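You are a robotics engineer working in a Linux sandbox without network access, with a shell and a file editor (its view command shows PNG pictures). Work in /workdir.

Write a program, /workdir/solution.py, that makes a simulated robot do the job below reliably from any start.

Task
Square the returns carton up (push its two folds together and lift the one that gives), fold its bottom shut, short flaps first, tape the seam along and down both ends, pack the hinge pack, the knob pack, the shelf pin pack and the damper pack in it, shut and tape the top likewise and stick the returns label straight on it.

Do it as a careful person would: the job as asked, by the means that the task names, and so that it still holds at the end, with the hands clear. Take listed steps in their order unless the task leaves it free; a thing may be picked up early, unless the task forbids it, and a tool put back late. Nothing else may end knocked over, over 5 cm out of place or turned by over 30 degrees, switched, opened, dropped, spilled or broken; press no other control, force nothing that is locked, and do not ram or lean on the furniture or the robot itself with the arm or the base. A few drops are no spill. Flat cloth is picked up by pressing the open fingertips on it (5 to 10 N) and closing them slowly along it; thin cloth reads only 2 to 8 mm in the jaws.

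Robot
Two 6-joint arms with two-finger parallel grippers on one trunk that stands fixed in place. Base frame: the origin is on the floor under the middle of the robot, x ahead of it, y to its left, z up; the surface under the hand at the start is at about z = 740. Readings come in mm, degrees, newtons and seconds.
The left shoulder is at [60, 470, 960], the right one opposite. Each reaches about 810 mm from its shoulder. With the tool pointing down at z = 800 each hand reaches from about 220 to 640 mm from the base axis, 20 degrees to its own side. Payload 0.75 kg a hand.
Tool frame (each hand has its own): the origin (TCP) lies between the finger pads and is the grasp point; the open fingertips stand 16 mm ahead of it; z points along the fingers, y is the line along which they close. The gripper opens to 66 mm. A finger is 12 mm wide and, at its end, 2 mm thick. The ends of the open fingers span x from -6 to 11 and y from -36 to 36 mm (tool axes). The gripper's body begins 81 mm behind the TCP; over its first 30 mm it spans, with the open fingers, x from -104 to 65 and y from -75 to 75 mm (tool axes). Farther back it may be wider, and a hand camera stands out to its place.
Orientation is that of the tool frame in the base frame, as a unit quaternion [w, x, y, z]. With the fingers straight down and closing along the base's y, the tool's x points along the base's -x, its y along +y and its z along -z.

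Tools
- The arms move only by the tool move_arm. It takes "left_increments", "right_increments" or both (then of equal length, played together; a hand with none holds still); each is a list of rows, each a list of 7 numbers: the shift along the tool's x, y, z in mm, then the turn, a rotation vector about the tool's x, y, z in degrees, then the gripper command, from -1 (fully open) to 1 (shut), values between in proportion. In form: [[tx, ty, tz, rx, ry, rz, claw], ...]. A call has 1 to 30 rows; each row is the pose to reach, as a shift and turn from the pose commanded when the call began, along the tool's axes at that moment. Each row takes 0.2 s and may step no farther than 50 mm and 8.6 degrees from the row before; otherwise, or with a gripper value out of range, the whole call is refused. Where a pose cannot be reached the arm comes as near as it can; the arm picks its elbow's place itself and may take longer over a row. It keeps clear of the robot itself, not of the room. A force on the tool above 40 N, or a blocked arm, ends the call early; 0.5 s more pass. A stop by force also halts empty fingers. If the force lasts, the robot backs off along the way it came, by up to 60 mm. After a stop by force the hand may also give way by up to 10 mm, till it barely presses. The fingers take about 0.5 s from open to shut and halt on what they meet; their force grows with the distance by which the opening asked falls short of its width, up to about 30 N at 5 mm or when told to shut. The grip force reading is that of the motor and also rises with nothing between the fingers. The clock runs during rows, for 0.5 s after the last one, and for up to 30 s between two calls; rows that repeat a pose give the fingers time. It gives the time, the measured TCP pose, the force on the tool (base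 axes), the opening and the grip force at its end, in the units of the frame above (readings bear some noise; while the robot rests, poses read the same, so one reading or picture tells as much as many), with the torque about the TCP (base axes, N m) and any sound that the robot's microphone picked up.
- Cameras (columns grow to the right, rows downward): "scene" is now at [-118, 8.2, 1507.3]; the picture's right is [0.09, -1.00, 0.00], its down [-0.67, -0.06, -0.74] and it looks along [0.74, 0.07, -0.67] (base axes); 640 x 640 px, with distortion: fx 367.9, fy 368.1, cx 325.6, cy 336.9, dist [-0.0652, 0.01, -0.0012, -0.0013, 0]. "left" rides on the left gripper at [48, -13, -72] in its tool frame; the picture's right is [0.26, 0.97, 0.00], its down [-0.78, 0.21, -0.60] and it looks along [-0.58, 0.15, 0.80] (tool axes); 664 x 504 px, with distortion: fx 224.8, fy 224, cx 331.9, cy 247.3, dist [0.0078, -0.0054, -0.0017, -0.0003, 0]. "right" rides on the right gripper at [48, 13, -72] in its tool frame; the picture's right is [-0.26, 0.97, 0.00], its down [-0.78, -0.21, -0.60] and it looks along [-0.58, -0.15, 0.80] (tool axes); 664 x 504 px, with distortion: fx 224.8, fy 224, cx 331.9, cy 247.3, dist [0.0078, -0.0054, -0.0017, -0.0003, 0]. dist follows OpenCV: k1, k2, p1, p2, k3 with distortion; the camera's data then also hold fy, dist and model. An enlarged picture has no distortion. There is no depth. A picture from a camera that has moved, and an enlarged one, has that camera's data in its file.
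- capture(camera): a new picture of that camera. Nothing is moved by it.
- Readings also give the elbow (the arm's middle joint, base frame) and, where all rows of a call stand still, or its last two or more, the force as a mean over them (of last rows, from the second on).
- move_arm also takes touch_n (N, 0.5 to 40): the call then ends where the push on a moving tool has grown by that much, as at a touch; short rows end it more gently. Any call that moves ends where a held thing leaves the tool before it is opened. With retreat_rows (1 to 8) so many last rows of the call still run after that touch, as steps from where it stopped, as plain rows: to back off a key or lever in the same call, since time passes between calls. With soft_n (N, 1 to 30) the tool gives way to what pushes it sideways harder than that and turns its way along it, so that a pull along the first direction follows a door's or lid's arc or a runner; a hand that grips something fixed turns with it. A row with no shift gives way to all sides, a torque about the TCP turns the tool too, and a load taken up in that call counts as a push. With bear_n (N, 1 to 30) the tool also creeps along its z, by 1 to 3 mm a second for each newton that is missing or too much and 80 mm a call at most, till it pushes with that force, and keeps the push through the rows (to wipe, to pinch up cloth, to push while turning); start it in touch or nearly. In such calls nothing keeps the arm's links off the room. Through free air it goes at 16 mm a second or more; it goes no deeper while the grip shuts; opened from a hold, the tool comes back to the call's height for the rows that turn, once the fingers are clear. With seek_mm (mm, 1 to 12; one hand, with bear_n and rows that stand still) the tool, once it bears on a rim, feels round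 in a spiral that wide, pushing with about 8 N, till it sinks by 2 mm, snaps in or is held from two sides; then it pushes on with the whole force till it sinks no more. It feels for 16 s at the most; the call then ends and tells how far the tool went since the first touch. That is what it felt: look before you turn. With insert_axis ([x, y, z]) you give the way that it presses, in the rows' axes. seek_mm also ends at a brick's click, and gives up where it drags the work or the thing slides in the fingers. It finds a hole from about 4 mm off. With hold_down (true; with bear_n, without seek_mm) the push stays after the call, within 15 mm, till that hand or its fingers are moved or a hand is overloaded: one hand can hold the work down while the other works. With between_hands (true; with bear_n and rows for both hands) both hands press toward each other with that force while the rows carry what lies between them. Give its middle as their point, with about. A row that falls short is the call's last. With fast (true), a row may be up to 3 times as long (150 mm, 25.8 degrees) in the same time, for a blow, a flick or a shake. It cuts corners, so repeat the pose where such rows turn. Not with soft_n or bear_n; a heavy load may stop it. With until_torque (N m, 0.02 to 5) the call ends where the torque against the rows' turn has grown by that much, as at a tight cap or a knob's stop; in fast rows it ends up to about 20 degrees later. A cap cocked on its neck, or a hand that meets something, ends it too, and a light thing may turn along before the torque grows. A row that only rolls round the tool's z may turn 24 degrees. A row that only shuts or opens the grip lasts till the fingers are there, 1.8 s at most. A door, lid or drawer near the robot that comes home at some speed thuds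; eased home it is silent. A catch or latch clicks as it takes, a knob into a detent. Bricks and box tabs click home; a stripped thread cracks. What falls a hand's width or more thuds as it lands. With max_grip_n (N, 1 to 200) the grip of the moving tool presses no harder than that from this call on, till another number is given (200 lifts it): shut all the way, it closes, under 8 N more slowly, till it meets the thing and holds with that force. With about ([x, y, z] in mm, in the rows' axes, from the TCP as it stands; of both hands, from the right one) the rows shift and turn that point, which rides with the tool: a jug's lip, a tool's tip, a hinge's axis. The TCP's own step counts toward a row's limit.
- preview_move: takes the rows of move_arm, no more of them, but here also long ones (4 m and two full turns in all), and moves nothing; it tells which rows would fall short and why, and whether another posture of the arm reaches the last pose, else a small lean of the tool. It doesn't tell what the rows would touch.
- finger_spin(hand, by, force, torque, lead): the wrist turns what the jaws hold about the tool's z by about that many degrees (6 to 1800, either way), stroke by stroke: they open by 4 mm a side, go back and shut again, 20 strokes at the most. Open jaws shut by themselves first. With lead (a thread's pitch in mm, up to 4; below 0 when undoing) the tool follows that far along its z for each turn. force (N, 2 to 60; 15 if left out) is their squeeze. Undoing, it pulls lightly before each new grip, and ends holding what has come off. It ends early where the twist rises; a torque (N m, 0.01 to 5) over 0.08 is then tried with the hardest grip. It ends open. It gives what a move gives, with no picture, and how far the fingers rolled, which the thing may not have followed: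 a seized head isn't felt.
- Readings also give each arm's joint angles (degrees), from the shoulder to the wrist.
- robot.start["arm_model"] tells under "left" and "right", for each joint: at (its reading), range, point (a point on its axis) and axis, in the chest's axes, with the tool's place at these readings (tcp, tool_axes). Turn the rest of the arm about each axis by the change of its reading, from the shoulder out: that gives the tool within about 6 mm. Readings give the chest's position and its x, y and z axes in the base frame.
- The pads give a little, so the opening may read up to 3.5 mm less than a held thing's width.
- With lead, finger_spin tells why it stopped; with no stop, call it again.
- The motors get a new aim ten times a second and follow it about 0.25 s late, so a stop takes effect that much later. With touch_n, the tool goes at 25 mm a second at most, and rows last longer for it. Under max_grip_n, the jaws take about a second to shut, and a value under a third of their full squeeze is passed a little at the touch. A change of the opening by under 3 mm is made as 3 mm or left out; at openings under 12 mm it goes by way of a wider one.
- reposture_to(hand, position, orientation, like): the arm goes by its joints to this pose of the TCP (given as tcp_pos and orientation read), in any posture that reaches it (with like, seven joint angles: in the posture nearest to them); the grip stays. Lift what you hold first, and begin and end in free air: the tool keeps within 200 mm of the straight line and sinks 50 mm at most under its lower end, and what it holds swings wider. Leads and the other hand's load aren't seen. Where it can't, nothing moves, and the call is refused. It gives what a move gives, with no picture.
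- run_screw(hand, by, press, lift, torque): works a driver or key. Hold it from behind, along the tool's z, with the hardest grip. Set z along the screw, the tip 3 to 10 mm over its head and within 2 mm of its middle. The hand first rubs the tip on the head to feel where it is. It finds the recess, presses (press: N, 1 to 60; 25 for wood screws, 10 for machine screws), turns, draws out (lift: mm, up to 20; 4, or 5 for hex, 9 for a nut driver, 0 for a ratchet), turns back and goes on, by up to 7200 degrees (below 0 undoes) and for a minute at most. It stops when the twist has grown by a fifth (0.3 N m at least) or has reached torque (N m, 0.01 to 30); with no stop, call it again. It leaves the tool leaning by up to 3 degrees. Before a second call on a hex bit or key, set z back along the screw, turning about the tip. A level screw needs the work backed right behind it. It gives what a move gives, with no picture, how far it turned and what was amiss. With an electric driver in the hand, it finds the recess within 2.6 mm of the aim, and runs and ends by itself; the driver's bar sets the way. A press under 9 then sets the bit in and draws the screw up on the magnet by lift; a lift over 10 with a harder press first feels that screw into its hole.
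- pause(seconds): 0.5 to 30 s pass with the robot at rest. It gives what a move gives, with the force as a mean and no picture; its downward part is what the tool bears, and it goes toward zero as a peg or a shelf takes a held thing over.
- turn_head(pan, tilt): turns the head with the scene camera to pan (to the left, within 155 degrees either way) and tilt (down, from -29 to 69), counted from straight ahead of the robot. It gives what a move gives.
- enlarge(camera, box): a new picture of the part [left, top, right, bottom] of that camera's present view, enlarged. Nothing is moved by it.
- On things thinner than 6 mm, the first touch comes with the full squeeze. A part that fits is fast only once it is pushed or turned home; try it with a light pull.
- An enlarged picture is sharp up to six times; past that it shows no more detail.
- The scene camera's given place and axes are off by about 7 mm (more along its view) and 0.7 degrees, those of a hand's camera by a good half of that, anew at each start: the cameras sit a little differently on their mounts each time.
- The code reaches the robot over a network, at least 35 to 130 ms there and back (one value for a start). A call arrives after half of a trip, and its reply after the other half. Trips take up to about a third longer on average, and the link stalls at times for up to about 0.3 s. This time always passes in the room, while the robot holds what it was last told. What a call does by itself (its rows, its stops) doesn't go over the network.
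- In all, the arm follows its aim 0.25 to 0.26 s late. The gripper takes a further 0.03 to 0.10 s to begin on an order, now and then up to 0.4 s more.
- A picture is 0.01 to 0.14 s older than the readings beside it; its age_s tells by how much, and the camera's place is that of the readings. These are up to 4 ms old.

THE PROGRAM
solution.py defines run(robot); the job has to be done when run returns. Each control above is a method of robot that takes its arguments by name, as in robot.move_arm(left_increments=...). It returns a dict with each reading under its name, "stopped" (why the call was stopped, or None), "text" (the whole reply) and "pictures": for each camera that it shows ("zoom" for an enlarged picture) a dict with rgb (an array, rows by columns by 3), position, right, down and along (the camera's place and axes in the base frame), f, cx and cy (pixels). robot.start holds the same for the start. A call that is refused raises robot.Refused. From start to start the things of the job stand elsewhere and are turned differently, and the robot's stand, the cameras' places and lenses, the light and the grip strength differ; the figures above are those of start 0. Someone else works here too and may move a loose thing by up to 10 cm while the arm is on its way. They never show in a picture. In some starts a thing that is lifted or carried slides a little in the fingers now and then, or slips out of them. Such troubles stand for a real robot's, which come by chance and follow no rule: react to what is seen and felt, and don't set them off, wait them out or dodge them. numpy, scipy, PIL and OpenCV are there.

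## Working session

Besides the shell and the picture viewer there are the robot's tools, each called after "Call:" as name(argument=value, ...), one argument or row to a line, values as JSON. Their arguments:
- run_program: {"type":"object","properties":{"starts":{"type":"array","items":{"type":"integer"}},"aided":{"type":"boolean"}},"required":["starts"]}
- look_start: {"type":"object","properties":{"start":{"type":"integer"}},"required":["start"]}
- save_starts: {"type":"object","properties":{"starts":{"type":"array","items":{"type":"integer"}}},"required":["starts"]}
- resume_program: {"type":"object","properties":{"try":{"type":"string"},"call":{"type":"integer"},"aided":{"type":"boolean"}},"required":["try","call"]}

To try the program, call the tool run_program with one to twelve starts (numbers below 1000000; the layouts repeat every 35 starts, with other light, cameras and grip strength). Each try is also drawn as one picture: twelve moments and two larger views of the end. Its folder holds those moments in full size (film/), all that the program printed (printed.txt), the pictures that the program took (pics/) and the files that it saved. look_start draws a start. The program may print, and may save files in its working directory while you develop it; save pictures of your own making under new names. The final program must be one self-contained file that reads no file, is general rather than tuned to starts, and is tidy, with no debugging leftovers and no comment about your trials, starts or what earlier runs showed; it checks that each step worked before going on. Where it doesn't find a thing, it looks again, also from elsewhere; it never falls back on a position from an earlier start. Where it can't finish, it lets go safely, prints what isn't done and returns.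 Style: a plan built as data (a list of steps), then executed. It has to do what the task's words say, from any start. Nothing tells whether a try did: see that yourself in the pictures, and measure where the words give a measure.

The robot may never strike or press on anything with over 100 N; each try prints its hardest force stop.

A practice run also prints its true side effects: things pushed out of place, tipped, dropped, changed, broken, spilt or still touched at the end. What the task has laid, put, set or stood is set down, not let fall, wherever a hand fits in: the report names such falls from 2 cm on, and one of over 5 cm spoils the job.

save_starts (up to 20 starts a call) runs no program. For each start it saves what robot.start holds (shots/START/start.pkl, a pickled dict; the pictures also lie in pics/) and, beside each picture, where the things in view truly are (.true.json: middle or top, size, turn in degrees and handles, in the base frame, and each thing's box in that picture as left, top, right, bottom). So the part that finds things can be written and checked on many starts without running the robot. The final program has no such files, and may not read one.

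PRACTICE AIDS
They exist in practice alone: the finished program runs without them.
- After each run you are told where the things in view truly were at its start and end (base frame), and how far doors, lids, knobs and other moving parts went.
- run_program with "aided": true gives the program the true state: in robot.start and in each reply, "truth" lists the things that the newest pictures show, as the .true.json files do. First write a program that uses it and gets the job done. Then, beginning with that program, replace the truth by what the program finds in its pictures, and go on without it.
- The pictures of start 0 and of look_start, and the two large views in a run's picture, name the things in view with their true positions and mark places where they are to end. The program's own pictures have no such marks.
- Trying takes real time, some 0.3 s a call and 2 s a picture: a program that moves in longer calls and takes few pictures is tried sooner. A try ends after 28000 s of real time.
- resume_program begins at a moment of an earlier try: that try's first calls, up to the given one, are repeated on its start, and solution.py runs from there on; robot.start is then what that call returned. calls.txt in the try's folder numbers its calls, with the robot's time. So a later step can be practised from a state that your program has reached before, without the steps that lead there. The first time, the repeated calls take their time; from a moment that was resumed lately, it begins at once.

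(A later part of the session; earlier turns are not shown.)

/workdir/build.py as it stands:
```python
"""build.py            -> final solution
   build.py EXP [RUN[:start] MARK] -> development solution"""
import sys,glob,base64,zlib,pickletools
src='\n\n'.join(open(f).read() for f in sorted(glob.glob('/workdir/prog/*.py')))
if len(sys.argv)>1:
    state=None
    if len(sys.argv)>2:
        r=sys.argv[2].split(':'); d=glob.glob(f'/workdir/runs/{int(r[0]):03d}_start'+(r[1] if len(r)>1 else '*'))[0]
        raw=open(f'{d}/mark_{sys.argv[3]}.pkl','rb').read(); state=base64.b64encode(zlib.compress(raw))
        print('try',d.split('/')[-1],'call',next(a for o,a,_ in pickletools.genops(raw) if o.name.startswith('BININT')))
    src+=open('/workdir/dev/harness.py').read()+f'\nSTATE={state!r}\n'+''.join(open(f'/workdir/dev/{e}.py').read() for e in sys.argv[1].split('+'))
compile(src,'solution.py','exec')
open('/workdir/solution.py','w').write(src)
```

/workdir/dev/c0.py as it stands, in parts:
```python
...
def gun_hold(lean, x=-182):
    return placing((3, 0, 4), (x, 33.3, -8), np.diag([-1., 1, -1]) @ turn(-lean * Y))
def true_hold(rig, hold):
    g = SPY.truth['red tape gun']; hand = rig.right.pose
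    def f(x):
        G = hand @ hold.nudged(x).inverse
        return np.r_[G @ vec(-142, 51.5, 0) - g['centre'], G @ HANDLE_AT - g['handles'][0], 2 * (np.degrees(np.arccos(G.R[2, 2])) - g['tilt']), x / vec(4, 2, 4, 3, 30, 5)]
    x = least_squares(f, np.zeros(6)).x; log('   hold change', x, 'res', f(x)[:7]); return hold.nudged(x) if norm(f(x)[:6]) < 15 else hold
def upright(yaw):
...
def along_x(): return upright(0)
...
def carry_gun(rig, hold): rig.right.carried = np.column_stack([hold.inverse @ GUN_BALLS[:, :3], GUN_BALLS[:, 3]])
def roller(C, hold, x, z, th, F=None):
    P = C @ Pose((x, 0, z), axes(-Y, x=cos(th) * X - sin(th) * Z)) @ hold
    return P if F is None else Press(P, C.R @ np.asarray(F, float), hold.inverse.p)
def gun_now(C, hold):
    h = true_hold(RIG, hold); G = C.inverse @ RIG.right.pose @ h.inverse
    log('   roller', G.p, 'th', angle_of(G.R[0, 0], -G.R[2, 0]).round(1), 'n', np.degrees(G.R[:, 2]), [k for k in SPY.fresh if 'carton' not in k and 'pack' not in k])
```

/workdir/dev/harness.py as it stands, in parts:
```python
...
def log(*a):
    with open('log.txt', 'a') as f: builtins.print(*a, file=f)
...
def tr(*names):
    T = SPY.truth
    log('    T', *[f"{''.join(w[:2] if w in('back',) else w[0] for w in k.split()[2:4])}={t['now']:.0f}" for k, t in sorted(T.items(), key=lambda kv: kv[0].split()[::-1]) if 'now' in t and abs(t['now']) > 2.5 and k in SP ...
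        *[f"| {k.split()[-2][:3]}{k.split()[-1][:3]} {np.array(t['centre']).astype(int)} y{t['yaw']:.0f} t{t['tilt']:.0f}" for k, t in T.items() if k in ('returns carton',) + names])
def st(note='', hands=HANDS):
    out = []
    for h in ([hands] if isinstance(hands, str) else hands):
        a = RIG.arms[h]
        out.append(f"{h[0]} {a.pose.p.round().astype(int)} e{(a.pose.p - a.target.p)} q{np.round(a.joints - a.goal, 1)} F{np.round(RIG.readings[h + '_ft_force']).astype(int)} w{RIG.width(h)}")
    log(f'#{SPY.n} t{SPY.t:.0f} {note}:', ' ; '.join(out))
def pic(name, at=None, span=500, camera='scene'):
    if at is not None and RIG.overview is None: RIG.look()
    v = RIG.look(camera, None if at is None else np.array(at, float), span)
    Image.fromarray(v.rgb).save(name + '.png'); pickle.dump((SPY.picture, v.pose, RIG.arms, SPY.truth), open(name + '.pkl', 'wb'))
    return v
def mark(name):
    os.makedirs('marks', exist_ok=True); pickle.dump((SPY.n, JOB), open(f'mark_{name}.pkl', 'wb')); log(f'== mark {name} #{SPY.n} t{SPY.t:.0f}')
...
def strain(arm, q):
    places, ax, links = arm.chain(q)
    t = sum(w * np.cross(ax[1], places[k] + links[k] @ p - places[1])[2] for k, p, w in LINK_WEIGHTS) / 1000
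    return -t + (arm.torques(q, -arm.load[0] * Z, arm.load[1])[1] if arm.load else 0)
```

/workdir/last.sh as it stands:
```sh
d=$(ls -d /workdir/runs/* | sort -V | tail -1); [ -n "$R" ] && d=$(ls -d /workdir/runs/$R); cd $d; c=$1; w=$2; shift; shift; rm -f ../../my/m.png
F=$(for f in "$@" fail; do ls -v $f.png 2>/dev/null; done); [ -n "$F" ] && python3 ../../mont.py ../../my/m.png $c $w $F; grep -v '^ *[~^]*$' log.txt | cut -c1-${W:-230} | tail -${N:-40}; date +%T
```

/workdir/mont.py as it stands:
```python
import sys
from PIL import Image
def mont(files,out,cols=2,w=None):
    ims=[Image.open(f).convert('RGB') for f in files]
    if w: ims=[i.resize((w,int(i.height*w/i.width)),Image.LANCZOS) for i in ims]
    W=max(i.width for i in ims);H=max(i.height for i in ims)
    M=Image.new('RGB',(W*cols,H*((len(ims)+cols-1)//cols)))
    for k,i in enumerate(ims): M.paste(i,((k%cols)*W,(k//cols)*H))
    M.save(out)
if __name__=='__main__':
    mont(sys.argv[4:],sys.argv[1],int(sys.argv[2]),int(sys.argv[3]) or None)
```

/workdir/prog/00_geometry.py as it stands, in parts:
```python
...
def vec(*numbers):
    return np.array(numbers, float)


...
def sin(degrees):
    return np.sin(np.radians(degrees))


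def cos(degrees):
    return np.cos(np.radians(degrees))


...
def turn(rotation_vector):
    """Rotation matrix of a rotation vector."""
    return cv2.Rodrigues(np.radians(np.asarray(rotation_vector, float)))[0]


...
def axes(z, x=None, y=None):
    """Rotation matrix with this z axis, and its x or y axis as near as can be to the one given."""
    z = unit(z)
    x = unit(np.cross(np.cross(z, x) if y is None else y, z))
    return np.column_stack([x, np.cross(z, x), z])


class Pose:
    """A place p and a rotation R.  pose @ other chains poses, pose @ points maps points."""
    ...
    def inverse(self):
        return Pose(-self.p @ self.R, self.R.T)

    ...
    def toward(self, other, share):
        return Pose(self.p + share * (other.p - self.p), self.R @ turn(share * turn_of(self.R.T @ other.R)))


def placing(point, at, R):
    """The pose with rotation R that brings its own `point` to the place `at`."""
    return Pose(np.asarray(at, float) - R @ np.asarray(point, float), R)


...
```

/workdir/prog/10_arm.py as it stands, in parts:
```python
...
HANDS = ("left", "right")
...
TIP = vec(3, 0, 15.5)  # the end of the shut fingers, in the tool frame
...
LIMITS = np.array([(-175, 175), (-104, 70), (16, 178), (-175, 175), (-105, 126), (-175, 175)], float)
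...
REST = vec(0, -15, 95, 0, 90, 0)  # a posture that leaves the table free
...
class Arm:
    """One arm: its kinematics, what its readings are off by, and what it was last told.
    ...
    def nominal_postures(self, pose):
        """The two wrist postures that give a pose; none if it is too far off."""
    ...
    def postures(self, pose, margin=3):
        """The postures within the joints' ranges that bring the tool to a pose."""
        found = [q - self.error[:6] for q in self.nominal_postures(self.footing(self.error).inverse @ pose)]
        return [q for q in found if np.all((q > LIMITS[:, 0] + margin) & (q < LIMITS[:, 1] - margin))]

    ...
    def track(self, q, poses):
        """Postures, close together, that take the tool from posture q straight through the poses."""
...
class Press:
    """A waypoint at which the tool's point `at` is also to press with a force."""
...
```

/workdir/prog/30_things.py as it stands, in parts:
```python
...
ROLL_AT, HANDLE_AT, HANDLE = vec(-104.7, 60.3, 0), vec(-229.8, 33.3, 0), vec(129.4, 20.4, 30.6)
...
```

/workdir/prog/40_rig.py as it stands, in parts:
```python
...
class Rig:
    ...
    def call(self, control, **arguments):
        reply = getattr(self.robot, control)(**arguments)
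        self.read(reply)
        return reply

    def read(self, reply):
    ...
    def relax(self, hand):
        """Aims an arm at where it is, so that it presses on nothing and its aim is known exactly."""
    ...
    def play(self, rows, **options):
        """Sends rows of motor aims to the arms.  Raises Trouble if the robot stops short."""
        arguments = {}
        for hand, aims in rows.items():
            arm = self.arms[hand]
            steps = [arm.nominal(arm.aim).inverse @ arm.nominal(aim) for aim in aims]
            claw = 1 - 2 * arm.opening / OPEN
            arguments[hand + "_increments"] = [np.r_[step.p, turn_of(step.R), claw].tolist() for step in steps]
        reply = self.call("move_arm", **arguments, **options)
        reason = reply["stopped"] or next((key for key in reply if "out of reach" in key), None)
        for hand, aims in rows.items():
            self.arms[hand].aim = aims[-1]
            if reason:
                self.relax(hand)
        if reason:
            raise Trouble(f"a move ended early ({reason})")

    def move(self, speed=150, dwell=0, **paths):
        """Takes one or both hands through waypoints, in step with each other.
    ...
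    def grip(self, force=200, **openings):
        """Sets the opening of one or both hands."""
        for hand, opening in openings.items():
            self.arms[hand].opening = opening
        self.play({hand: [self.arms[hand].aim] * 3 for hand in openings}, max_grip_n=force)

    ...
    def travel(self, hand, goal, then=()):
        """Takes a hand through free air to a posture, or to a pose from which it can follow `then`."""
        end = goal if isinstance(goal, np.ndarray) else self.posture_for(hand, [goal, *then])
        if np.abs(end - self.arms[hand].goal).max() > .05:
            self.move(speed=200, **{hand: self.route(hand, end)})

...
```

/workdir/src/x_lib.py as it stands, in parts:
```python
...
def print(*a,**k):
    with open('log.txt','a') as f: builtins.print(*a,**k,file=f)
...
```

```bash
cd /workdir && cat > /tmp/o1.py <<'EOF'
exec(open('/workdir/lab.py').read()); exec(open('/workdir/dev/c0.py').read())
A=Arm('right'); hold=gun_hold(37); A.load=(4,hold.inverse@vec(-120,50,0))
path=[(160,4,90),(136,4,90),(136,55,88),(122,66,82),(0,66,75),(-122,66,55),(-136,52,38),(-136,0,38),(-136,0,60),(-170,0,60)]
for z in (876,794):
  for x in (330,380,430):
    for y in (-50,-110,-170,-230):
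        out=[]
        for yaw in range(-10,-91,-10):
            C=Pose((x,y,z),turn(yaw*Z)); P=[roller(C,hold,*p) for p in path]; best=None
            for q in A.postures(P[0]):
                try: w=A.track(q,P[1:])
                except Unreachable: continue
                s=max(strain(A,q) for q in w); m=min((w-LIMITS[:,0]).min(),(LIMITS[:,1]-w).min()); best=f'{yaw}:{s:.1f}/{m:.0f}/{abs(w[:,4]).min():.0f}'
            if best: out.append(best)
        print(z,x,y,*out)
EOF
python3 /tmp/o1.py
```

```text
876 330 -50
876 330 -110
876 330 -170
876 330 -230
876 380 -50
876 380 -110
876 380 -170
876 380 -230
876 430 -50
876 430 -110
876 430 -170
876 430 -230
794 330 -50
794 330 -110
794 330 -170
794 330 -230
794 380 -50
794 380 -110
794 380 -170
794 380 -230
794 430 -50
794 430 -110
794 430 -170
794 430 -230
```

```bash
cd /workdir && cat > /tmp/o1.py <<'EOF'
exec(open('/workdir/lab.py').read()); exec(open('/workdir/dev/c0.py').read())
A=Arm('right'); hold=gun_hold(37); A.load=(4,hold.inverse@vec(-120,50,0))
path=[(160,4,90),(136,55,88),(122,66,82),(0,66,75),(-122,66,55),(-136,52,38),(-136,0,38),(-170,0,60)]
for z,x,y,yaw in ((876,400,-50,-30),(876,380,-140,-30),(794,380,-140,-30),(876,450,-200,-50)):
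    C=Pose((x,y,z),turn(yaw*Z)); print(z,x,y,yaw)
    for p in path:
        P=roller(C,hold,*p); Q=A.nominal_postures(P); print('  ',p,P@vec(0,0,-200),*[q.round() for q in Q],strain(A,Q[0]).round(1) if Q else '')
EOF
python3 /tmp/o1.py
```

```text
876 400 -50 -30
   (160, 4, 90) [ 489.  -282.4 1182.4] [ 24.  23.  74.  42.  45. 124.] [  24.   23.   74. -138.  -45.  -56.] 9.4
   (136, 55, 88) [ 459.1 -265.1 1234.4] [ 27.  18.  71.  34.  48. 133.] [  27.   18.   71. -146.  -48.  -47.] 9.0
   (122, 66, 82) [ 419.4 -242.2 1246.1] [ 32.  13.  76.  26.  43. 137.] [  32.   13.   76. -154.  -43.  -43.] 8.5
   (0, 66, 75) [ 281.7 -162.7 1242.7] [ 54.   4.  89.  -8.  33. 171.] [ 54.   4.  89. 172. -33.  -9.] 7.4
   (-122, 66, 55) [  89.4  -51.7 1208.8] [  86.   12.   84.  -57.   52. -148.] [ 86.  12.  84. 123. -52.  32.] 8.0
   (-136, 52, 38) [  15.3   -8.8 1140.4] [  96.   23.   81.  -72.   63. -143.] [ 96.  23.  81. 108. -63.  37.] 8.8
   (-136, 0, 38) [  15.3   -8.8 1088.4] [  96.   26.   86.  -77.   61. -134.] [ 96.  26.  86. 103. -61.  46.] 8.9
   (-170, 0, 60) [  68.5  -39.6 1154.5] [  89.   16.   89.  -61.   48. -134.] [ 89.  16.  89. 119. -48.  46.] 8.3
876 380 -140 -30
   (160, 4, 90) [ 469.  -372.4 1182.4] [ 13.  13.  88.  50.  49. 110.] [  13.   13.   88. -130.  -49.  -70.] 8.2
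   (136, 55, 88) [ 439.1 -355.1 1234.4] [ 17.   7.  86.  43.  51. 119.] [  17.    7.   86. -137.  -51.  -61.] 7.6
   (122, 66, 82) [ 399.4 -332.2 1246.1] [ 22.   1.  91.  37.  45. 122.] [  22.    1.   91. -143.  -45.  -58.] 7.0
   (0, 66, 75) [ 261.7 -252.7 1242.7] [ 47. -12. 106.   3.  31. 158.] [  47.  -12.  106. -177.  -31.  -22.] 5.5
   (-122, 66, 55) [  69.4 -141.7 1208.8] [  88.   -5.  106.  -61.   52. -142.] [ 88.  -5. 106. 119. -52.  38.] 5.8
   (-136, 52, 38) [  -4.7  -98.8 1140.4] [ 100.    7.  104.  -75.   65. -134.] [100.   7. 104. 105. -65.  46.] 6.7
   (-136, 0, 38) [  -4.7  -98.8 1088.4] [ 100.   12.  109.  -80.   63. -124.] [100.  12. 109. 100. -63.  56.] 6.9
   (-170, 0, 60) [  48.5 -129.6 1154.5] [  92.    0.  111.  -66.   48. -126.] [ 92.   0. 111. 114. -48.  54.] 6.1
794 380 -140 -30
   (160, 4, 90) [ 469.  -372.4 1100.4] [13. 18. 97. 62. 41. 93.] [  13.   18.   97. -118.  -41.  -87.] 8.3
   (136, 55, 88) [ 439.1 -355.1 1152.4] [ 17.  10.  98.  54.  41. 103.] [  17.   10.   98. -126.  -41.  -77.] 7.7
   (122, 66, 82) [ 399.4 -332.2 1164.1] [ 22.   4. 104.  50.  34. 105.] [  22.    4.  104. -130.  -34.  -75.] 7.1
   (0, 66, 75) [ 261.7 -252.7 1160.7] [ 47.  -8. 119.   6.  15. 155.] [  47.   -8.  119. -174.  -15.  -25.] 5.6
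   (-122, 66, 55) [  69.4 -141.7 1126.8] [  88.    0.  116.  -74.   45. -122.] [ 88.   0. 116. 106. -45.  58.] 6.0
   (-136, 52, 38) [  -4.7  -98.8 1058.4] [ 100.   15.  111.  -82.   62. -118.] [100.  15. 111.  98. -62.  62.] 7.0
   (-136, 0, 38) [  -4.7  -98.8 1006.4] [ 100.   21.  114.  -87.   61. -108.] [100.  21. 114.  93. -61.  72.] 7.2
   (-170, 0, 60) [  48.5 -129.6 1072.5] [  92.    8.  119.  -80.   43. -105.] [ 92.   8. 119. 100. -43.  75.] 6.5
876 450 -200 -50
   (160, 4, 90) [ 454.2 -448.8 1182.4] [  3.   8.  94.  47.  41. 117.] [   3.    8.   94. -133.  -41.  -63.] 7.7
   (136, 55, 88) [ 432.  -422.3 1234.4] [  7.   3.  91.  37.  43. 129.] [   7.    3.   91. -143.  -43.  -51.] 7.2
   (122, 66, 82) [ 402.5 -387.2 1246.1] [ 14.  -1.  94.  27.  39. 136.] [  14.   -1.   94. -153.  -39.  -44.] 6.7
   (0, 66, 75) [ 300.3 -265.4 1242.7] [  40.   -8.  102.  -17.   33. -177.] [ 40.  -8. 102. 163. -33.   3.] 5.9
   (-122, 66, 55) [ 157.6  -95.3 1208.8] [  75.    6.   92.  -60.   59. -140.] [ 75.   6.  92. 120. -59.  40.] 7.0
   (-136, 52, 38) [ 102.5  -29.7 1140.4] [  84.   19.   87.  -72.   71. -138.] [ 84.  19.  87. 108. -71.  42.] 8.1
   (-136, 0, 38) [ 102.5  -29.7 1088.4] [  84.   23.   92.  -75.   68. -129.] [ 84.  23.  92. 105. -68.  51.] 8.2
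   (-170, 0, 60) [ 142.   -76.8 1154.5] [  78.   11.   96.  -63.   55. -126.] [ 78.  11.  96. 117. -55.  54.] 7.4
```

```bash
cd /workdir && cat >> dev/c0.py <<'EOF'
def gun_hold(lean, x=-182):
    return placing((3, 0, 4), (x, 33.3, -8), np.diag([1., -1, -1]) @ turn(lean * Y))
EOF
cat > /tmp/o1.py <<'EOF'
exec(open('/workdir/lab.py').read()); exec(open('/workdir/dev/c0.py').read())
path=[(160,4,90),(136,4,90),(136,55,88),(122,66,82),(0,66,75),(-122,66,55),(-136,52,38),(-136,0,38),(-136,0,60),(-170,0,60)]
print(gun_hold(35).R)
for lean in (33,48):
 A=Arm('right'); hold=gun_hold(lean); A.load=(4,hold.inverse@vec(-120,50,0))
 for g in ((474,-526),(374,-526),(374,-726),(474,-726)):
    print(g,[q.round() for q in A.nominal_postures(Pose((*g,769),turn(10*Z))@Pose((142,-51.5,0))@hold)])
 for z in (876,794):
  for x in (340,420):
    for y in (-60,-130,-200):
        out=[]
        for yaw in range(0,-91,-10):
            C=Pose((x,y,z),turn(yaw*Z)); P=[roller(C,hold,*p) for p in path]; best=None
            for q in A.postures(P[0]):
                try: w=A.track(q,P[1:])
                except Unreachable: continue
                s=max(strain(A,q) for q in w); m=min((w-LIMITS[:,0]).min(),(LIMITS[:,1]-w).min()); best=f'{yaw}:{s:.1f}/{m:.0f}/{abs(w[:,4]).min():.0f}'
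            if best: out.append(best)
        print(lean,z,x,y,*out)
EOF
python3 /tmp/o1.py
```

```text
[[ 0.8  0.   0.6]
 [ 0.  -1.   0. ]
 [ 0.6  0.  -0.8]]
(474, -526) [array([-21.,  24., 135., 116.,  18.,  37.]), array([ -21.,   24.,  135.,  -64.,  -18., -143.])]
(374, -526) [array([-31.,  18., 153., 128.,  27.,  12.]), array([ -31.,   18.,  153.,  -52.,  -27., -168.])]
(374, -726) [array([-61.,  29., 122.,  64.,  35.,  53.]), array([ -61.,   29.,  122., -116.,  -35., -127.])]
(474, -726) [array([-48.,  35., 108.,  59.,  33.,  71.]), array([ -48.,   35.,  108., -121.,  -33., -109.])]
33 876 340 -60 0:10.7/31/12 -10:9.8/42/22 -20:8.9/51/25 -30:8.7/45/27 -40:9.9/33/25 -50:11.2/5/17
33 876 340 -130 0:9.9/31/13 -10:9.1/43/22 -20:8.2/54/24 -30:7.4/56/26 -40:8.4/46/27 -50:9.5/35/22 -60:10.6/22/16
33 876 340 -200 0:9.2/21/18 -10:8.5/31/26 -20:7.7/41/26 -30:6.9/51/27 -40:6.8/51/28 -50:7.9/45/29 -60:9.0/38/24 -70:10.0/27/19
33 876 420 -60 -20:10.6/34/23 -30:9.7/45/27 -40:10.0/34/29 -50:11.3/11/22
33 876 420 -130 -10:10.9/26/9 -20:10.0/40/21 -30:9.1/49/24 -40:8.4/47/27 -50:9.6/36/27 -60:10.8/21/18
33 876 420 -200 -20:9.6/39/20 -30:8.7/51/23 -40:7.9/59/25 -50:8.1/49/27 -60:9.3/38/25 -70:10.4/25/17
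33 794 340 -60 -10:10.0/39/6 -20:9.1/46/10 -30:9.0/37/12 -40:10.1/26/12 -50:11.2/12/5
33 794 340 -130 -20:8.4/45/8 -30:7.6/47/10 -40:8.7/38/11 -50:9.7/28/11
33 794 340 -200 -10:8.7/22/8 -20:8.0/32/9 -30:7.2/42/10 -40:7.2/45/11 -50:8.3/40/12 -60:9.2/31/13 -80:11.0/5/7
33 794 420 -60 -20:10.7/32/8 -30:9.9/39/13 -40:10.2/28/14 -50:11.3/14/12
33 794 420 -130 -20:10.1/37/5 -30:9.3/45/9 -40:8.7/39/11 -50:9.9/29/12 -60:10.9/17/8
33 794 420 -200 -30:8.9/43/7 -40:8.1/49/9 -50:8.4/40/11 -60:9.5/31/11 -70:10.5/20/6
(474, -526) [array([-25.,  30., 141., 138.,  40.,   9.]), array([ -25.,   30.,  141.,  -42.,  -40., -171.])]
(374, -526) [array([-40.,  29., 157., 133.,  52.,  -6.]), array([-40.,  29., 157., -47., -52., 174.])]
(374, -726) [array([-68.,  35., 123.,  82.,  47.,  30.]), array([ -68.,   35.,  123.,  -98.,  -47., -150.])]
(474, -726) [array([-54.,  39., 112.,  86.,  42.,  41.]), array([ -54.,   39.,  112.,  -94.,  -42., -139.])]
48 876 340 -60 -10:10.3/31/43 -20:9.4/46/48 -30:9.4/37/50 -40:10.7/12/44
48 876 340 -130 0:10.2/30/36 -10:9.4/44/43 -20:8.6/53/46 -30:7.8/45/48 -40:9.1/37/46 -50:10.2/23/41
48 876 340 -200 0:9.5/31/40 -10:8.8/42/45 -20:8.1/50/46 -30:7.3/45/48 -40:7.5/39/49 -50:8.6/32/45 -60:9.7/24/41
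48 876 420 -60 -30:10.2/31/52 -40:10.7/19/51
48 876 420 -130 -20:10.5/27/41 -30:9.6/44/47 -40:9.1/41/50 -50:10.4/25/45
48 876 420 -200 -10:10.8/14/32 -20:9.9/37/39 -30:9.1/48/45 -40:8.3/49/48 -50:8.8/41/48 -60:10.0/29/42
48 794 340 -60 0:11.1/26/24 -10:10.3/36/29 -20:9.5/42/33 -30:9.6/31/35 -40:10.8/18/30
48 794 340 -130 0:10.2/34/23 -10:9.5/43/28 -20:8.7/50/31 -30:8.1/43/33 -40:9.3/33/33 -50:10.3/21/26
48 794 340 -200 0:9.5/22/25 -10:8.9/33/29 -20:8.2/43/30 -30:7.4/51/32 -40:7.8/44/33 -50:8.8/35/31 -60:9.8/25/25 -70:10.8/11/23
48 794 420 -60 -20:11.1/27/32 -30:10.3/34/37 -40:10.8/20/37
48 794 420 -130 -10:11.2/23/21 -20:10.4/34/28 -30:9.6/43/32 -40:9.3/34/35 -50:10.5/22/31
48 794 420 -200 -10:10.7/29/18 -20:10.0/38/26 -30:9.2/46/29 -40:8.4/45/32 -50:9.0/36/34 -60:10.1/24/28
```

```bash
cd /workdir && python3 - <<'EOF'
s=open('prog/40_rig.py').read()
s=s.replace('''            self.arms[hand].aim = aims[-1]
            if reason:
                self.relax(hand)
        if reason:
            raise''','''            self.arms[hand].aim = aims[-1]
        if reason:
            for hand in HANDS:
                self.relax(hand)
            raise''')
open('prog/40_rig.py','w').write(s)
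EOF
cat > dev/t2.py <<'EOF'
def experiment(job, rig):
    pic('s'); C = along_x(); rig.obstacles['carton'] = [(C @ Pose((0, 0, -15)), (250, 180, 246))]
    rig.travel('left', REST); a = SPY.truth['returns carton back bottom flap']['now']
    d = vec(0, -sin(a), cos(a))
    def pinch(C, r=80): return C @ Pose(vec(0, 86, 51.5) + r * d, axes(-d, x=X))
    D = Pose((390, -140, C.p[2]), turn(-34 * Z))
    way = [pinch(C.toward(D, k / 6)) for k in range(7)]
    rig.travel('right', pinch(C, 125), way); rig.grip(right=20); rig.move(speed=80, right=way[0]); rig.grip(force=20, right=0); st('pinched', 'right'); tr(); pic('b0', C.p + 50 * Z, 500)
    rig.move(speed=120, right=way); st('turned', 'right'); tr()
    rig.grip(right=20); rig.move(right=pinch(D, 130)); pic('b1', D.p + 50 * Z, 500); tr()
    C = along_x() if abs(along_x().yaw + 34) < 10 else D
    hold = C @ placing(TIP, (-70, 0, 54.1), axes(X * sin(32) - Z * cos(32), x=-X))
    rig.obstacles['carton'] = [(C @ Pose((0, 0, -15)), (250, 180, 246))]
    rig.travel('right', REST); rig.travel('left', hold + 75 * Z, [hold]); rig.move(speed=60, left=Press(hold, -16 * Z)); st('hold'); tr(); pic('b4', C.p + 50 * Z, 500); mark('hold')
    gun = job.places['tape gun']; hold = gun_hold(28); p = gun @ hold
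    rig.grip(right=44); rig.travel('right', p + 80 * Z, [p]); rig.move(speed=80, dwell=1, right=p); st('at gun', 'right'); log(rig.right.goal)
    del rig.obstacles['tape gun']; rig.grip(right=0); rig.right.load = (4, hold.inverse @ vec(-120, 50, 0)); pic('b5', gun @ HANDLE_AT, 400); true_hold(rig, hold)
    rig.move(speed=80, dwell=3, right=p + 120 * Z); pic('b6', gun @ HANDLE_AT + 120 * Z, 400); true_hold(rig, hold); mark('lifted')
    rig.grip(force=15, right=0); rig.call('pause', seconds=1); rig.grip(right=0); pic('b7', gun @ HANDLE_AT + 120 * Z, 400); hold = true_hold(rig, hold); carry_gun(rig, hold)
    rig.travel('right', roller(C, hold, 180, 30, 90), [roller(C, hold, 0, 66, 75), roller(C, hold, -136, 0, 38)]); pic('b8'); job.hold = true_hold(rig, hold); log(rig.right.goal); mark('gun')
EOF
python3 build.py c0+t2 37 creased; python3 dry.py
```

```text
try 037_start0 call 95
    !! #98 right wrist singular [  34.    1.  109.  -37.   -6. -118.]
    !! #123 right near table: -14
```

Call:
resume_program(
  try="037_start0",
  call=95,
  aided=true,
)

```text
start 0: the program ran to its end; ended at 289 s after 30 calls; force stops 0; side effects: returns carton back bottom is still touched; returns carton front bottom is still touched; returns gun is still touched; picture: runs/040_start0/film.png
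truly, at the start (base frame, mm): returns carton middle [450.0, -65.0, 742.0], turned -90.0 degrees; hinge pack middle [348.0, 120.0, 759.0], turned -171.0 degrees; returns carton inside top [405.0, -65.0, 828.0], turned -90.0 degrees; knob pack middle [331.0, 227.0, 758.0], turned 142.0 degrees; shelf pin pack middle [495.0, 147.0, 755.0], turned -100.0 degrees; damper pack middle [528.0, 309.0, 756.0], turned 36.0 degrees; returns label middle [595.0, 180.0, 815.0], turned -90.0 degrees; returns carton front bottom flap middle [356.0, -65.0, 742.0], turned to 0.0 degrees (shut 90.0, open 0.0); returns carton left bottom flap middle [360.0, -30.0, 749.0], turned to 0.0 degrees (shut 90.0, open 0.0); returns carton back bottom flap middle [356.0, -235.0, 752.0], turned to 0.0 degrees (shut 90.0, open 0.0); label feeder middle [621.0, 180.0, 777.0], turned -90.0 degrees; returns carton left wall middle [450.0, -30.0, 749.0], turned to 2.0 degrees (shut 90.0, open 0.0); returns carton back wall middle [450.0, -235.0, 752.0], turned to 178.0 degrees (shut 90.0, open 0.0); returns carton left top flap middle [540.0, -30.0, 749.0], turned to 0.0 degrees (shut 90.0, open 0.0); returns carton front top flap middle [544.0, -65.0, 742.0], turned to 0.0 degrees (shut 90.0, open 0.0); returns carton back top flap middle [544.0, -235.0, 752.0], turned to 0.0 degrees (shut 90.0, open 0.0)
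truly, at the end (base frame, mm): returns carton middle [330.0, -222.0, 876.0], turned -34.0 degrees; hinge pack middle [349.0, 114.0, 759.0], turned -175.0 degrees; knob pack middle [331.0, 227.0, 758.0], turned 142.0 degrees; shelf pin pack middle [495.0, 147.0, 755.0], turned -100.0 degrees; damper pack middle [528.0, 309.0, 756.0], turned 36.0 degrees; returns label middle [595.0, 180.0, 815.0], turned -90.0 degrees; returns carton left bottom flap middle [315.0, -109.0, 922.0], turned to 91.8 degrees (shut 90.0, open 0.0); red tape gun middle [575.0, -280.0, 1045.0], turned -20.0 degrees; returns carton left wall middle [280.0, -84.0, 876.0], turned to 87.7 degrees (shut 90.0, open 0.0); returns carton front bottom flap middle [354.0, -186.0, 927.0], turned to 90.3 degrees (shut 90.0, open 0.0); returns carton back bottom flap middle [408.0, -117.0, 927.0], turned to 90.3 degrees (shut 90.0, open 0.0); returns carton back wall middle [432.0, -82.0, 876.0], turned to 92.3 degrees (shut 90.0, open 0.0); returns carton right bottom flap middle [447.0, -194.0, 921.0], turned to 92.5 degrees (shut 90.0, open 0.0); returns carton left top flap middle [280.0, -84.0, 786.0], turned to -0.2 degrees (shut 90.0, open 0.0); returns carton front top flap middle [332.0, -219.0, 783.0], turned to 4.7 degrees (shut 90.0, open 0.0); returns carton back top flap middle [433.0, -80.0, 783.0], turned to -2.1 degrees (shut 90.0, open 0.0)
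truly, parts that move: returns carton front bottom flap turns from 90 (shut) to 0 (open) degrees: 0 at the start, -1.4 to 90.3 on the way, 90.3 at the end; returns carton left bottom flap turns from 90 (shut) to 0 (open) degrees: 0 at the start, 0 to 103.7 on the way, 91.8 at the end; returns carton back bottom flap turns from 90 (shut) to 0 (open) degrees: 0 at the start, -1.5 to 90.3 on the way, 90.3 at the end; returns carton left wall turns from 90 (shut) to 0 (open) degrees: 2 at the start, 2 to 87.8 on the way, 87.7 at the end; returns carton back wall turns from 90 (shut) to 0 (open) degrees: 178 at the start, 92.2 to 178 on the way, 92.3 at the end; returns carton left top flap turns from 90 (shut) to 0 (open) degrees: 0 at the start, -0.2 to 0 on the way, -0.2 at the end; returns carton front top flap turns from 90 (shut) to 0 (open) degrees: 0 at the start, -0.4 to 4.7 on the way, 4.7 at the end; returns carton back top flap turns from 90 (shut) to 0 (open) degrees: 0 at the start, -2.1 to 1.5 on the way, -2.1 at the end
```

```bash
cd /workdir && ./last.sh 4 400 'b?'
```

```text
#101 t237 pinched: r [410 -44 977] e[0.  0.2 0.1] q[ 0.  -0.   0.1  0.5 -0.2 -0.9] F[-3 -2  1] w2.7
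    T bab=53 fb=56 lb=92 rb=92 lw=88 | retcar [ 377 -146  876] y-16 t90
#103 t240 turned: r [ 401 -119  977] e[-1.3  2.3  0.4] q[ 0.3  0.1 -0.   0.7 -0.2 -1.2] F[4 4 0] w2.7
    T bab=52 fb=55 lb=92 rb=92 lw=88 | retcar [ 340 -207  876] y-33 t90
    T bab=52 fb=52 lb=92 rb=92 lw=88 | retcar [ 332 -219  876] y-34 t90
#109 t257 hold: l [ 317 -105  945] e[-4.1  0.   0.4] q[ 0.5 -0.2  0.3 -0.3  0.2  0.6] F[-2  0 26] w64.9 ; r [ 366 -470 1120] e[-1.8  0.8  1. ] q[ 0.1 -0.3  0.1  0.1  0.2  0. ] F[ 1  2 -3] w19.7
    T bab=90 fb=90 lb=92 rb=92 ft=4 lw=88 | retcar [ 330 -222  876] y-34 t90
== mark hold #110 t257
#114 t268 at gun: r [ 431 -551  761] e[-2.   0.2 -1.7] q[-0.2  0.2  0.3  1.1  0.3 -1.3] F[-3  1  3] w43.9
[-20.5  22.9 133.   94.   12.   62.4]
   hold change [-0.2 -1.1  2.   0.5 -0.2 -0.7] res [-2.6 -0.8 -0.1  2.6  1.1 -0.1  0. ]
   hold change [-2.3 -1.8  1.9  0.4  5.1 -1.4] res [-2.7 -0.7  0.5  2.6  1.2 -0.7  0.3]
== mark lifted #118 t273
   hold change [-4.7 -1.2  3.6  0.7 20.3 -1.3] res [-2.3 -0.7  1.2  2.   1.  -1.4  0.3]
   hold change [ 0.3  2.4 -0.   1.2 -0.   1.8] res [-0.7  0.3  2.6  0.2 -0.  -2.6  0.1]
[ 12.4  15.1  72.9  31.7  59.9 -48.7]
== mark gun #125 t289
03:55:10
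```

View /workdir/my/m.png

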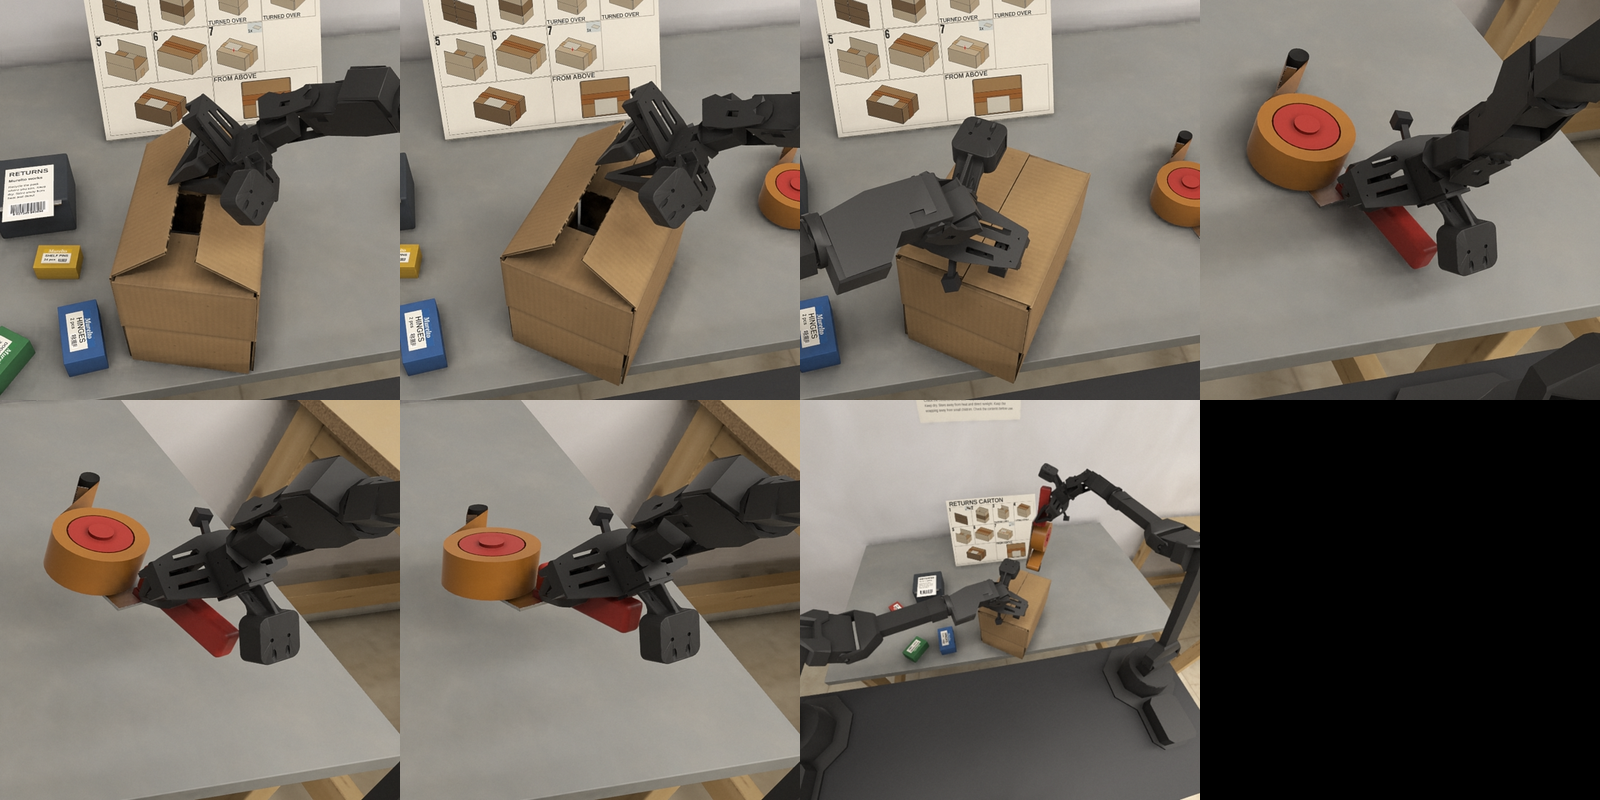

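```bash
cd /workdir && python3 build.py c0+t1 40 gun; python3 dry.py
```

```text
try 040_start0 call 125
```

Call:
resume_program(
  try="040_start0",
  call=125,
  aided=true,
)

```text
start 0: the program ran to its end; ended at 305 s after 14 calls; force stops 0; side effects: returns carton back bottom is still touched; returns carton front bottom is still touched; returns gun is still touched; picture: runs/041_start0/film.png
truly, at the start (base frame, mm): returns carton middle [450.0, -65.0, 742.0], turned -90.0 degrees; hinge pack middle [348.0, 120.0, 759.0], turned -171.0 degrees; returns carton inside top [405.0, -65.0, 828.0], turned -90.0 degrees; knob pack middle [331.0, 227.0, 758.0], turned 142.0 degrees; shelf pin pack middle [495.0, 147.0, 755.0], turned -100.0 degrees; damper pack middle [528.0, 309.0, 756.0], turned 36.0 degrees; returns label middle [595.0, 180.0, 815.0], turned -90.0 degrees; returns carton front bottom flap middle [356.0, -65.0, 742.0], turned to 0.0 degrees (shut 90.0, open 0.0); returns carton left bottom flap middle [360.0, -30.0, 749.0], turned to 0.0 degrees (shut 90.0, open 0.0); returns carton back bottom flap middle [356.0, -235.0, 752.0], turned to 0.0 degrees (shut 90.0, open 0.0); label feeder middle [621.0, 180.0, 777.0], turned -90.0 degrees; returns carton left wall middle [450.0, -30.0, 749.0], turned to 2.0 degrees (shut 90.0, open 0.0); returns carton back wall middle [450.0, -235.0, 752.0], turned to 178.0 degrees (shut 90.0, open 0.0); returns carton left top flap middle [540.0, -30.0, 749.0], turned to 0.0 degrees (shut 90.0, open 0.0); returns carton front top flap middle [544.0, -65.0, 742.0], turned to 0.0 degrees (shut 90.0, open 0.0); returns carton back top flap middle [544.0, -235.0, 752.0],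 turned to 0.0 degrees (shut 90.0, open 0.0)
truly, at the end (base frame, mm): returns carton middle [330.0, -222.0, 876.0], turned -34.0 degrees; hinge pack middle [349.0, 114.0, 759.0], turned -175.0 degrees; returns carton inside top [378.0, -150.0, 921.0], turned -34.0 degrees; knob pack middle [331.0, 227.0, 758.0], turned 142.0 degrees; shelf pin pack middle [495.0, 147.0, 755.0], turned -100.0 degrees; damper pack middle [528.0, 309.0, 756.0], turned 36.0 degrees; returns label middle [595.0, 180.0, 815.0], turned -90.0 degrees; returns carton left bottom flap middle [315.0, -109.0, 922.0], turned to 91.8 degrees (shut 90.0, open 0.0); red tape gun middle [440.0, -198.0, 1087.0], turned -51.0 degrees; returns carton left wall middle [280.0, -84.0, 876.0], turned to 87.7 degrees (shut 90.0, open 0.0); returns carton front bottom flap middle [354.0, -186.0, 927.0], turned to 90.3 degrees (shut 90.0, open 0.0); returns carton back bottom flap middle [408.0, -118.0, 927.0], turned to 90.4 degrees (shut 90.0, open 0.0); returns carton back wall middle [432.0, -82.0, 876.0], turned to 92.3 degrees (shut 90.0, open 0.0); returns carton right bottom flap middle [447.0, -195.0, 921.0], turned to 92.5 degrees (shut 90.0, open 0.0); returns carton left top flap middle [280.0, -84.0, 786.0], turned to -0.2 degrees (shut 90.0, open 0.0); returns carton front top flap middle [332.0, -219.0, 783.0], turned to 4.7 degrees (shut 90.0, open 0.0)
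truly, parts that move: returns carton front bottom flap turns from 90 (shut) to 0 (open) degrees: 0 at the start, 0 to 90.3 on the way, 90.3 at the end; returns carton left bottom flap turns from 90 (shut) to 0 (open) degrees: 0 at the start, 0 to 91.8 on the way, 91.8 at the end; returns carton back bottom flap turns from 90 (shut) to 0 (open) degrees: 0 at the start, 0 to 90.4 on the way, 90.4 at the end; returns carton left wall turns from 90 (shut) to 0 (open) degrees: 2 at the start, 2 to 87.7 on the way, 87.7 at the end; returns carton back wall turns from 90 (shut) to 0 (open) degrees: 178 at the start, 92.3 to 178 on the way, 92.3 at the end; returns carton left top flap turns from 90 (shut) to 0 (open) degrees: 0 at the start, -0.2 to 0 on the way, -0.2 at the end; returns carton front top flap turns from 90 (shut) to 0 (open) degrees: 0 at the start, 0 to 4.7 on the way, 4.7 at the end; returns carton back top flap turns from 90 (shut) to 0 (open) degrees: 0 at the start, -1.9 to 0.7 on the way, -1.9 at the end
```

```bash
cd /workdir && ./last.sh 3 450 'b?'
```

```text
   hold change [ 0.   0.3  0.1  0.2 -0.   0.2] res [-0.5  0.3  2.6  0.4 -0.2 -2.6  0. ]
#128 t293 b0: l [ 317 -106  946] e[-4.  -0.5  0.6] q[ 0.4 -0.3  0.4 -0.3  0.   0.4] F[-1 -1 25] w64.9 ; r [ 532 -245 1066] e[ 0.1 -1.  -1.4] q[-0.2  0.   0.2  0.2 -0.1 -0.1] F[ 9  3 -2] w21.8
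    T bab=90 fb=90 lb=92 rb=92 lw=88 | retcar [ 330 -222  876] y-34 t90
   hold change [ 0.   0.2 -0.2 -0.7 -0.1 -1. ] res [-0.2  0.6  2.8  0.1 -0.6 -2.8 -0.3]
   roller [137.6  -0.1   2.8] th 92.3 n [ -1.4 -57.3   0.1] ['returns label', 'red tape gun']
#130 t295 b1: l [ 317 -106  946] e[-4.  -0.5  0.6] q[ 0.4 -0.3  0.4 -0.3  0.   0.4] F[-1  0 25] w64.9 ; r [ 526 -238 1066] e[-4.1  5.  -2. ] q[ 0.6 -0.   0.3  0.2  0.2 -0.8] F[12 -1 -4] w21.8
    T bab=90 fb=90 lb=92 rb=92 lw=88 | retcar [ 330 -222  876] y-34 t90
   hold change [-0.1  0.6 -0.  -0.7  0.2 -0.5] res [-0.2  0.6  2.3  0.1 -0.5 -2.3 -0.3]
   roller [130.9   1.    1.8] th 91.8 n [  0.4 -57.3   0.1] ['returns label', 'red tape gun']
== mark wall #131 t295
#132 t298 b2: l [ 317 -106  946] e[-4.  -0.5  0.6] q[ 0.4 -0.3  0.4 -0.3  0.   0.4] F[-3  0 26] w64.9 ; r [ 524 -235 1113] e[-5.4  7.3 -1. ] q[ 0.9 -0.1  0.3  0.1  0.2 -1.1] F[ 1 -2 -8] w21.8
    T bab=90 fb=90 lb=92 rb=92 ft=5 lw=88 | retcar [ 330 -222  876] y-34 t90
   hold change [-0.2  0.3 -0.2 -1.3  0.1 -0.7] res [-0.2  0.7  2.5  0.1 -0.7 -2.4 -0.3]
   roller [130.8   2.   48.2] th 91.0 n [  0.5 -57.3   0.2] ['returns label', 'red tape gun']
#134 move_arm: heard: rip
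#134 t300 b3: l [ 317 -106  946] e[-4.  -0.6  0.6] q[ 0.4 -0.2  0.4 -0.3  0.   0.4] F[-2 -1 25] w64.9 ; r [ 494 -220 1122] e[  3.1  -4.8 -11.7] q[-0.7  0.9  0.3 -0.1  0.6 -0.9] F[9 2 0] w21.8
    T bab=90 fb=90 lb=92 rb=92 ft=5 lw=88 | retcar [ 330 -222  876] y-34 t90
   hold change [ 0.6  0.   0.3 -1.4  0.5 -0.9] res [-0.6  0.8  2.4  0.6 -0.8 -2.4 -0.2]
   roller [127.6  -5.5  55.2] th 81.7 n [ -1.3 -57.3   1.1] ['returns label', 'red tape gun']
#136 move_arm: heard: rip
#136 t303 b4: l [ 317 -106  945] e[-3.9 -0.4  0.2] q[ 0.4 -0.3  0.5 -0.3 -0.1  0.4] F[-2  0 25] w64.9 ; r [ 449 -190 1134] e[ 0.5 -3.4  0.2] q[-0.2 -0.3  0.4 -0.4 -0.2 -0.3] F[4 2 7] w22.1
    T bab=90 fb=90 lb=92 rb=92 ft=5 lw=88 | retcar [ 330 -222  876] y-34 t90
   hold change [ 0.4 -0.3 -0.8 -1.7 -1.9  1.4] res [-0.8  0.8  2.6  0.9 -0.9 -2.6 -0.1]
   roller [81.3 -8.5 66.4] th 79.2 n [ -0.5 -57.3   2. ] ['returns label', 'red tape gun']
#138 move_arm: heard: rip
#138 t305 b5: l [ 317 -106  945] e[-4.  -0.4  0.2] q[ 0.4 -0.3  0.5 -0.3 -0.1  0.4] F[-1 -2 26] w64.9 ; r [ 427 -175 1134] e[-0.1 -3.7  0.8] q[-0.3 -0.2 -0.1 -0.2  0.7 -0.4] F[4 2 6] w21.8
    T bab=90 fb=90 lb=92 rb=92 ft=5 lw=88 | retcar [ 330 -222  876] y-34 t90
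   hold change [ 0.9 -0.3 -0.2 -0.2 -1.4  1. ] res [-0.6  0.4  2.6  0.7 -0.5 -2.6  0. ]
   roller [35.4 -9.1 67.5] th 84.9 n [  0.6 -57.3   2. ] ['returns label', 'red tape gun']
== mark half #139 t305
04:02:12
```

View /workdir/my/m.png

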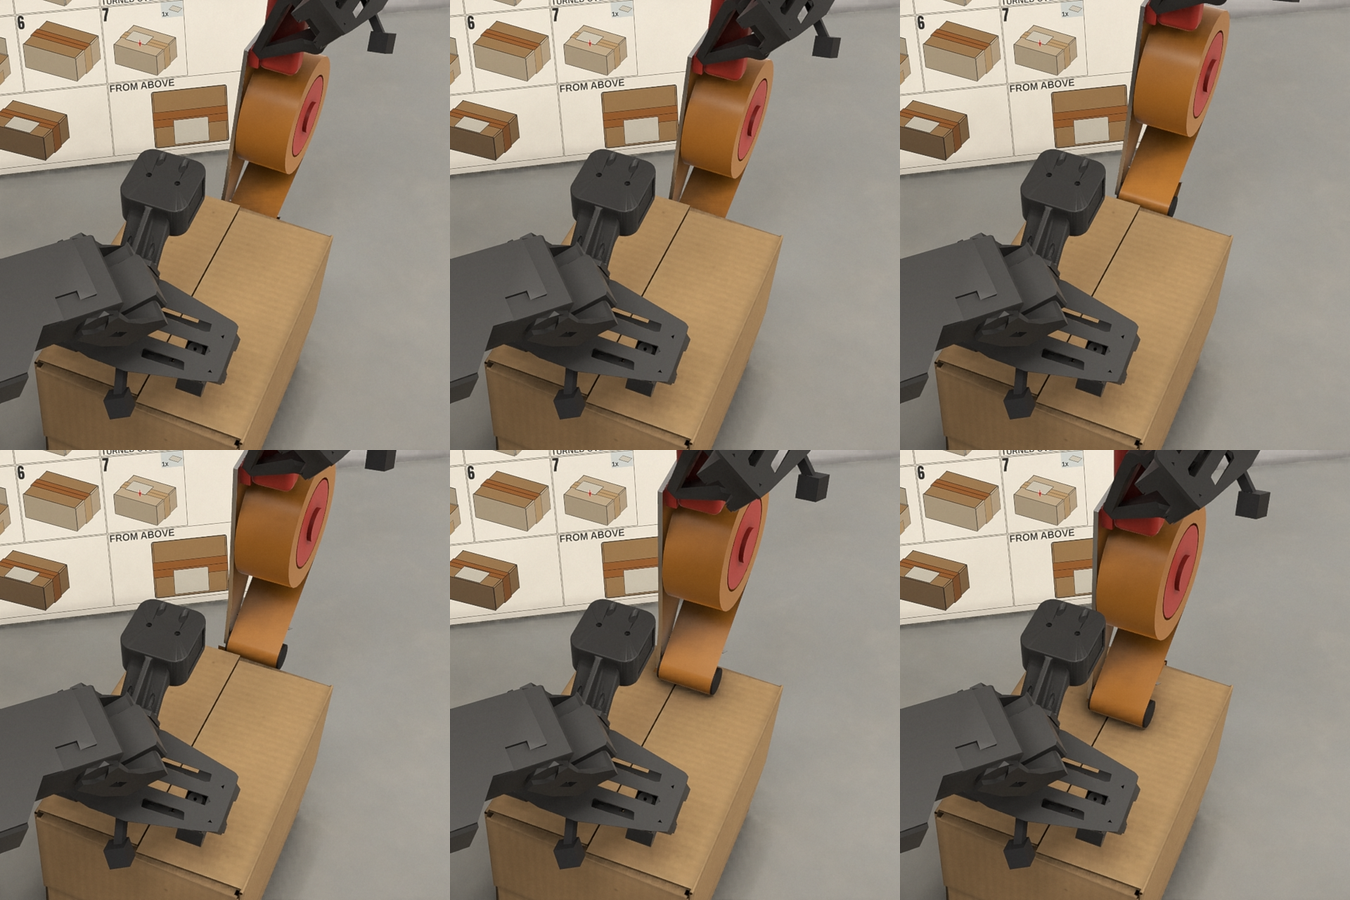

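```bash
cd /workdir && cat > dev/t3.py <<'EOF'
def experiment(job, rig):
    pic('s'); C = along_x(); hold = job.hold; pic('r0', camera='right')
    R = lambda *a: roller(C, hold, *a)
    def show(k, x=0): st(k, 'right'); tr(); gun_now(C, hold); pic(k, C @ vec(x, 0, 50), 380)
    side = C @ placing(TIP, (10, 66, 54.1), axes(-vec(-.5, .87, 1.05), x=Z))
    rig.move(speed=60, left=rig.left.target + 50 * Z - 40 * C.R[:, 0]); show('b0')
    rig.grip(left=0); rig.travel('left', side + 50 * Z, [side]); rig.move(speed=60, left=Press(side, -16 * Z)); st('side', 'left')
    rig.move(speed=40, right=R(-60, 66.1, 65, (-3, 0, -7))); show('b1')
    rig.move(speed=40, right=R(-118, 66.1, 50, (-3, 0, -7))); show('b2'); mark('corner')
    arc = [R(-121.6 - 14 * sin(a), 52.1 + 14 * cos(a), 50 - a / 6, -6 * vec(-sin(a), 0, cos(a)) - 3 * vec(cos(a), 0, sin(a))) for a in range(0, 91, 15)]
    rig.move(speed=30, right=arc); show('b3', -80)
    rig.move(speed=40, right=R(-135.6, 0, 35, (6, 0, -3))); show('b4', -80); mark('down'); pic('r1', camera='right')
    for k, th in enumerate((45, 55, 65)):
        rig.move(speed=40, right=R(-135.6, 0, th, (6, 0, -1))); show(f'b{5 + k}', -80)
    rig.move(speed=40, right=R(-175, 0, 65)); show('b8', -80); pic('r2', camera='right'); mark('off')
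EOF
sed -i "s/log('   hold change', x, 'res', f(x)\[:7\]); /log('   hold change', x); /; s/, \[k for k in SPY.fresh if 'carton' not in k and 'pack' not in k\])/, *[k for k in SPY.fresh if 'carton' not in k and 'pack' not in k and 'label' not in k and 'gun' not in k])/" dev/c0.py
python3 build.py c0+t3 41 half; python3 dry.py
```

```text
try 041_start0 call 139
```

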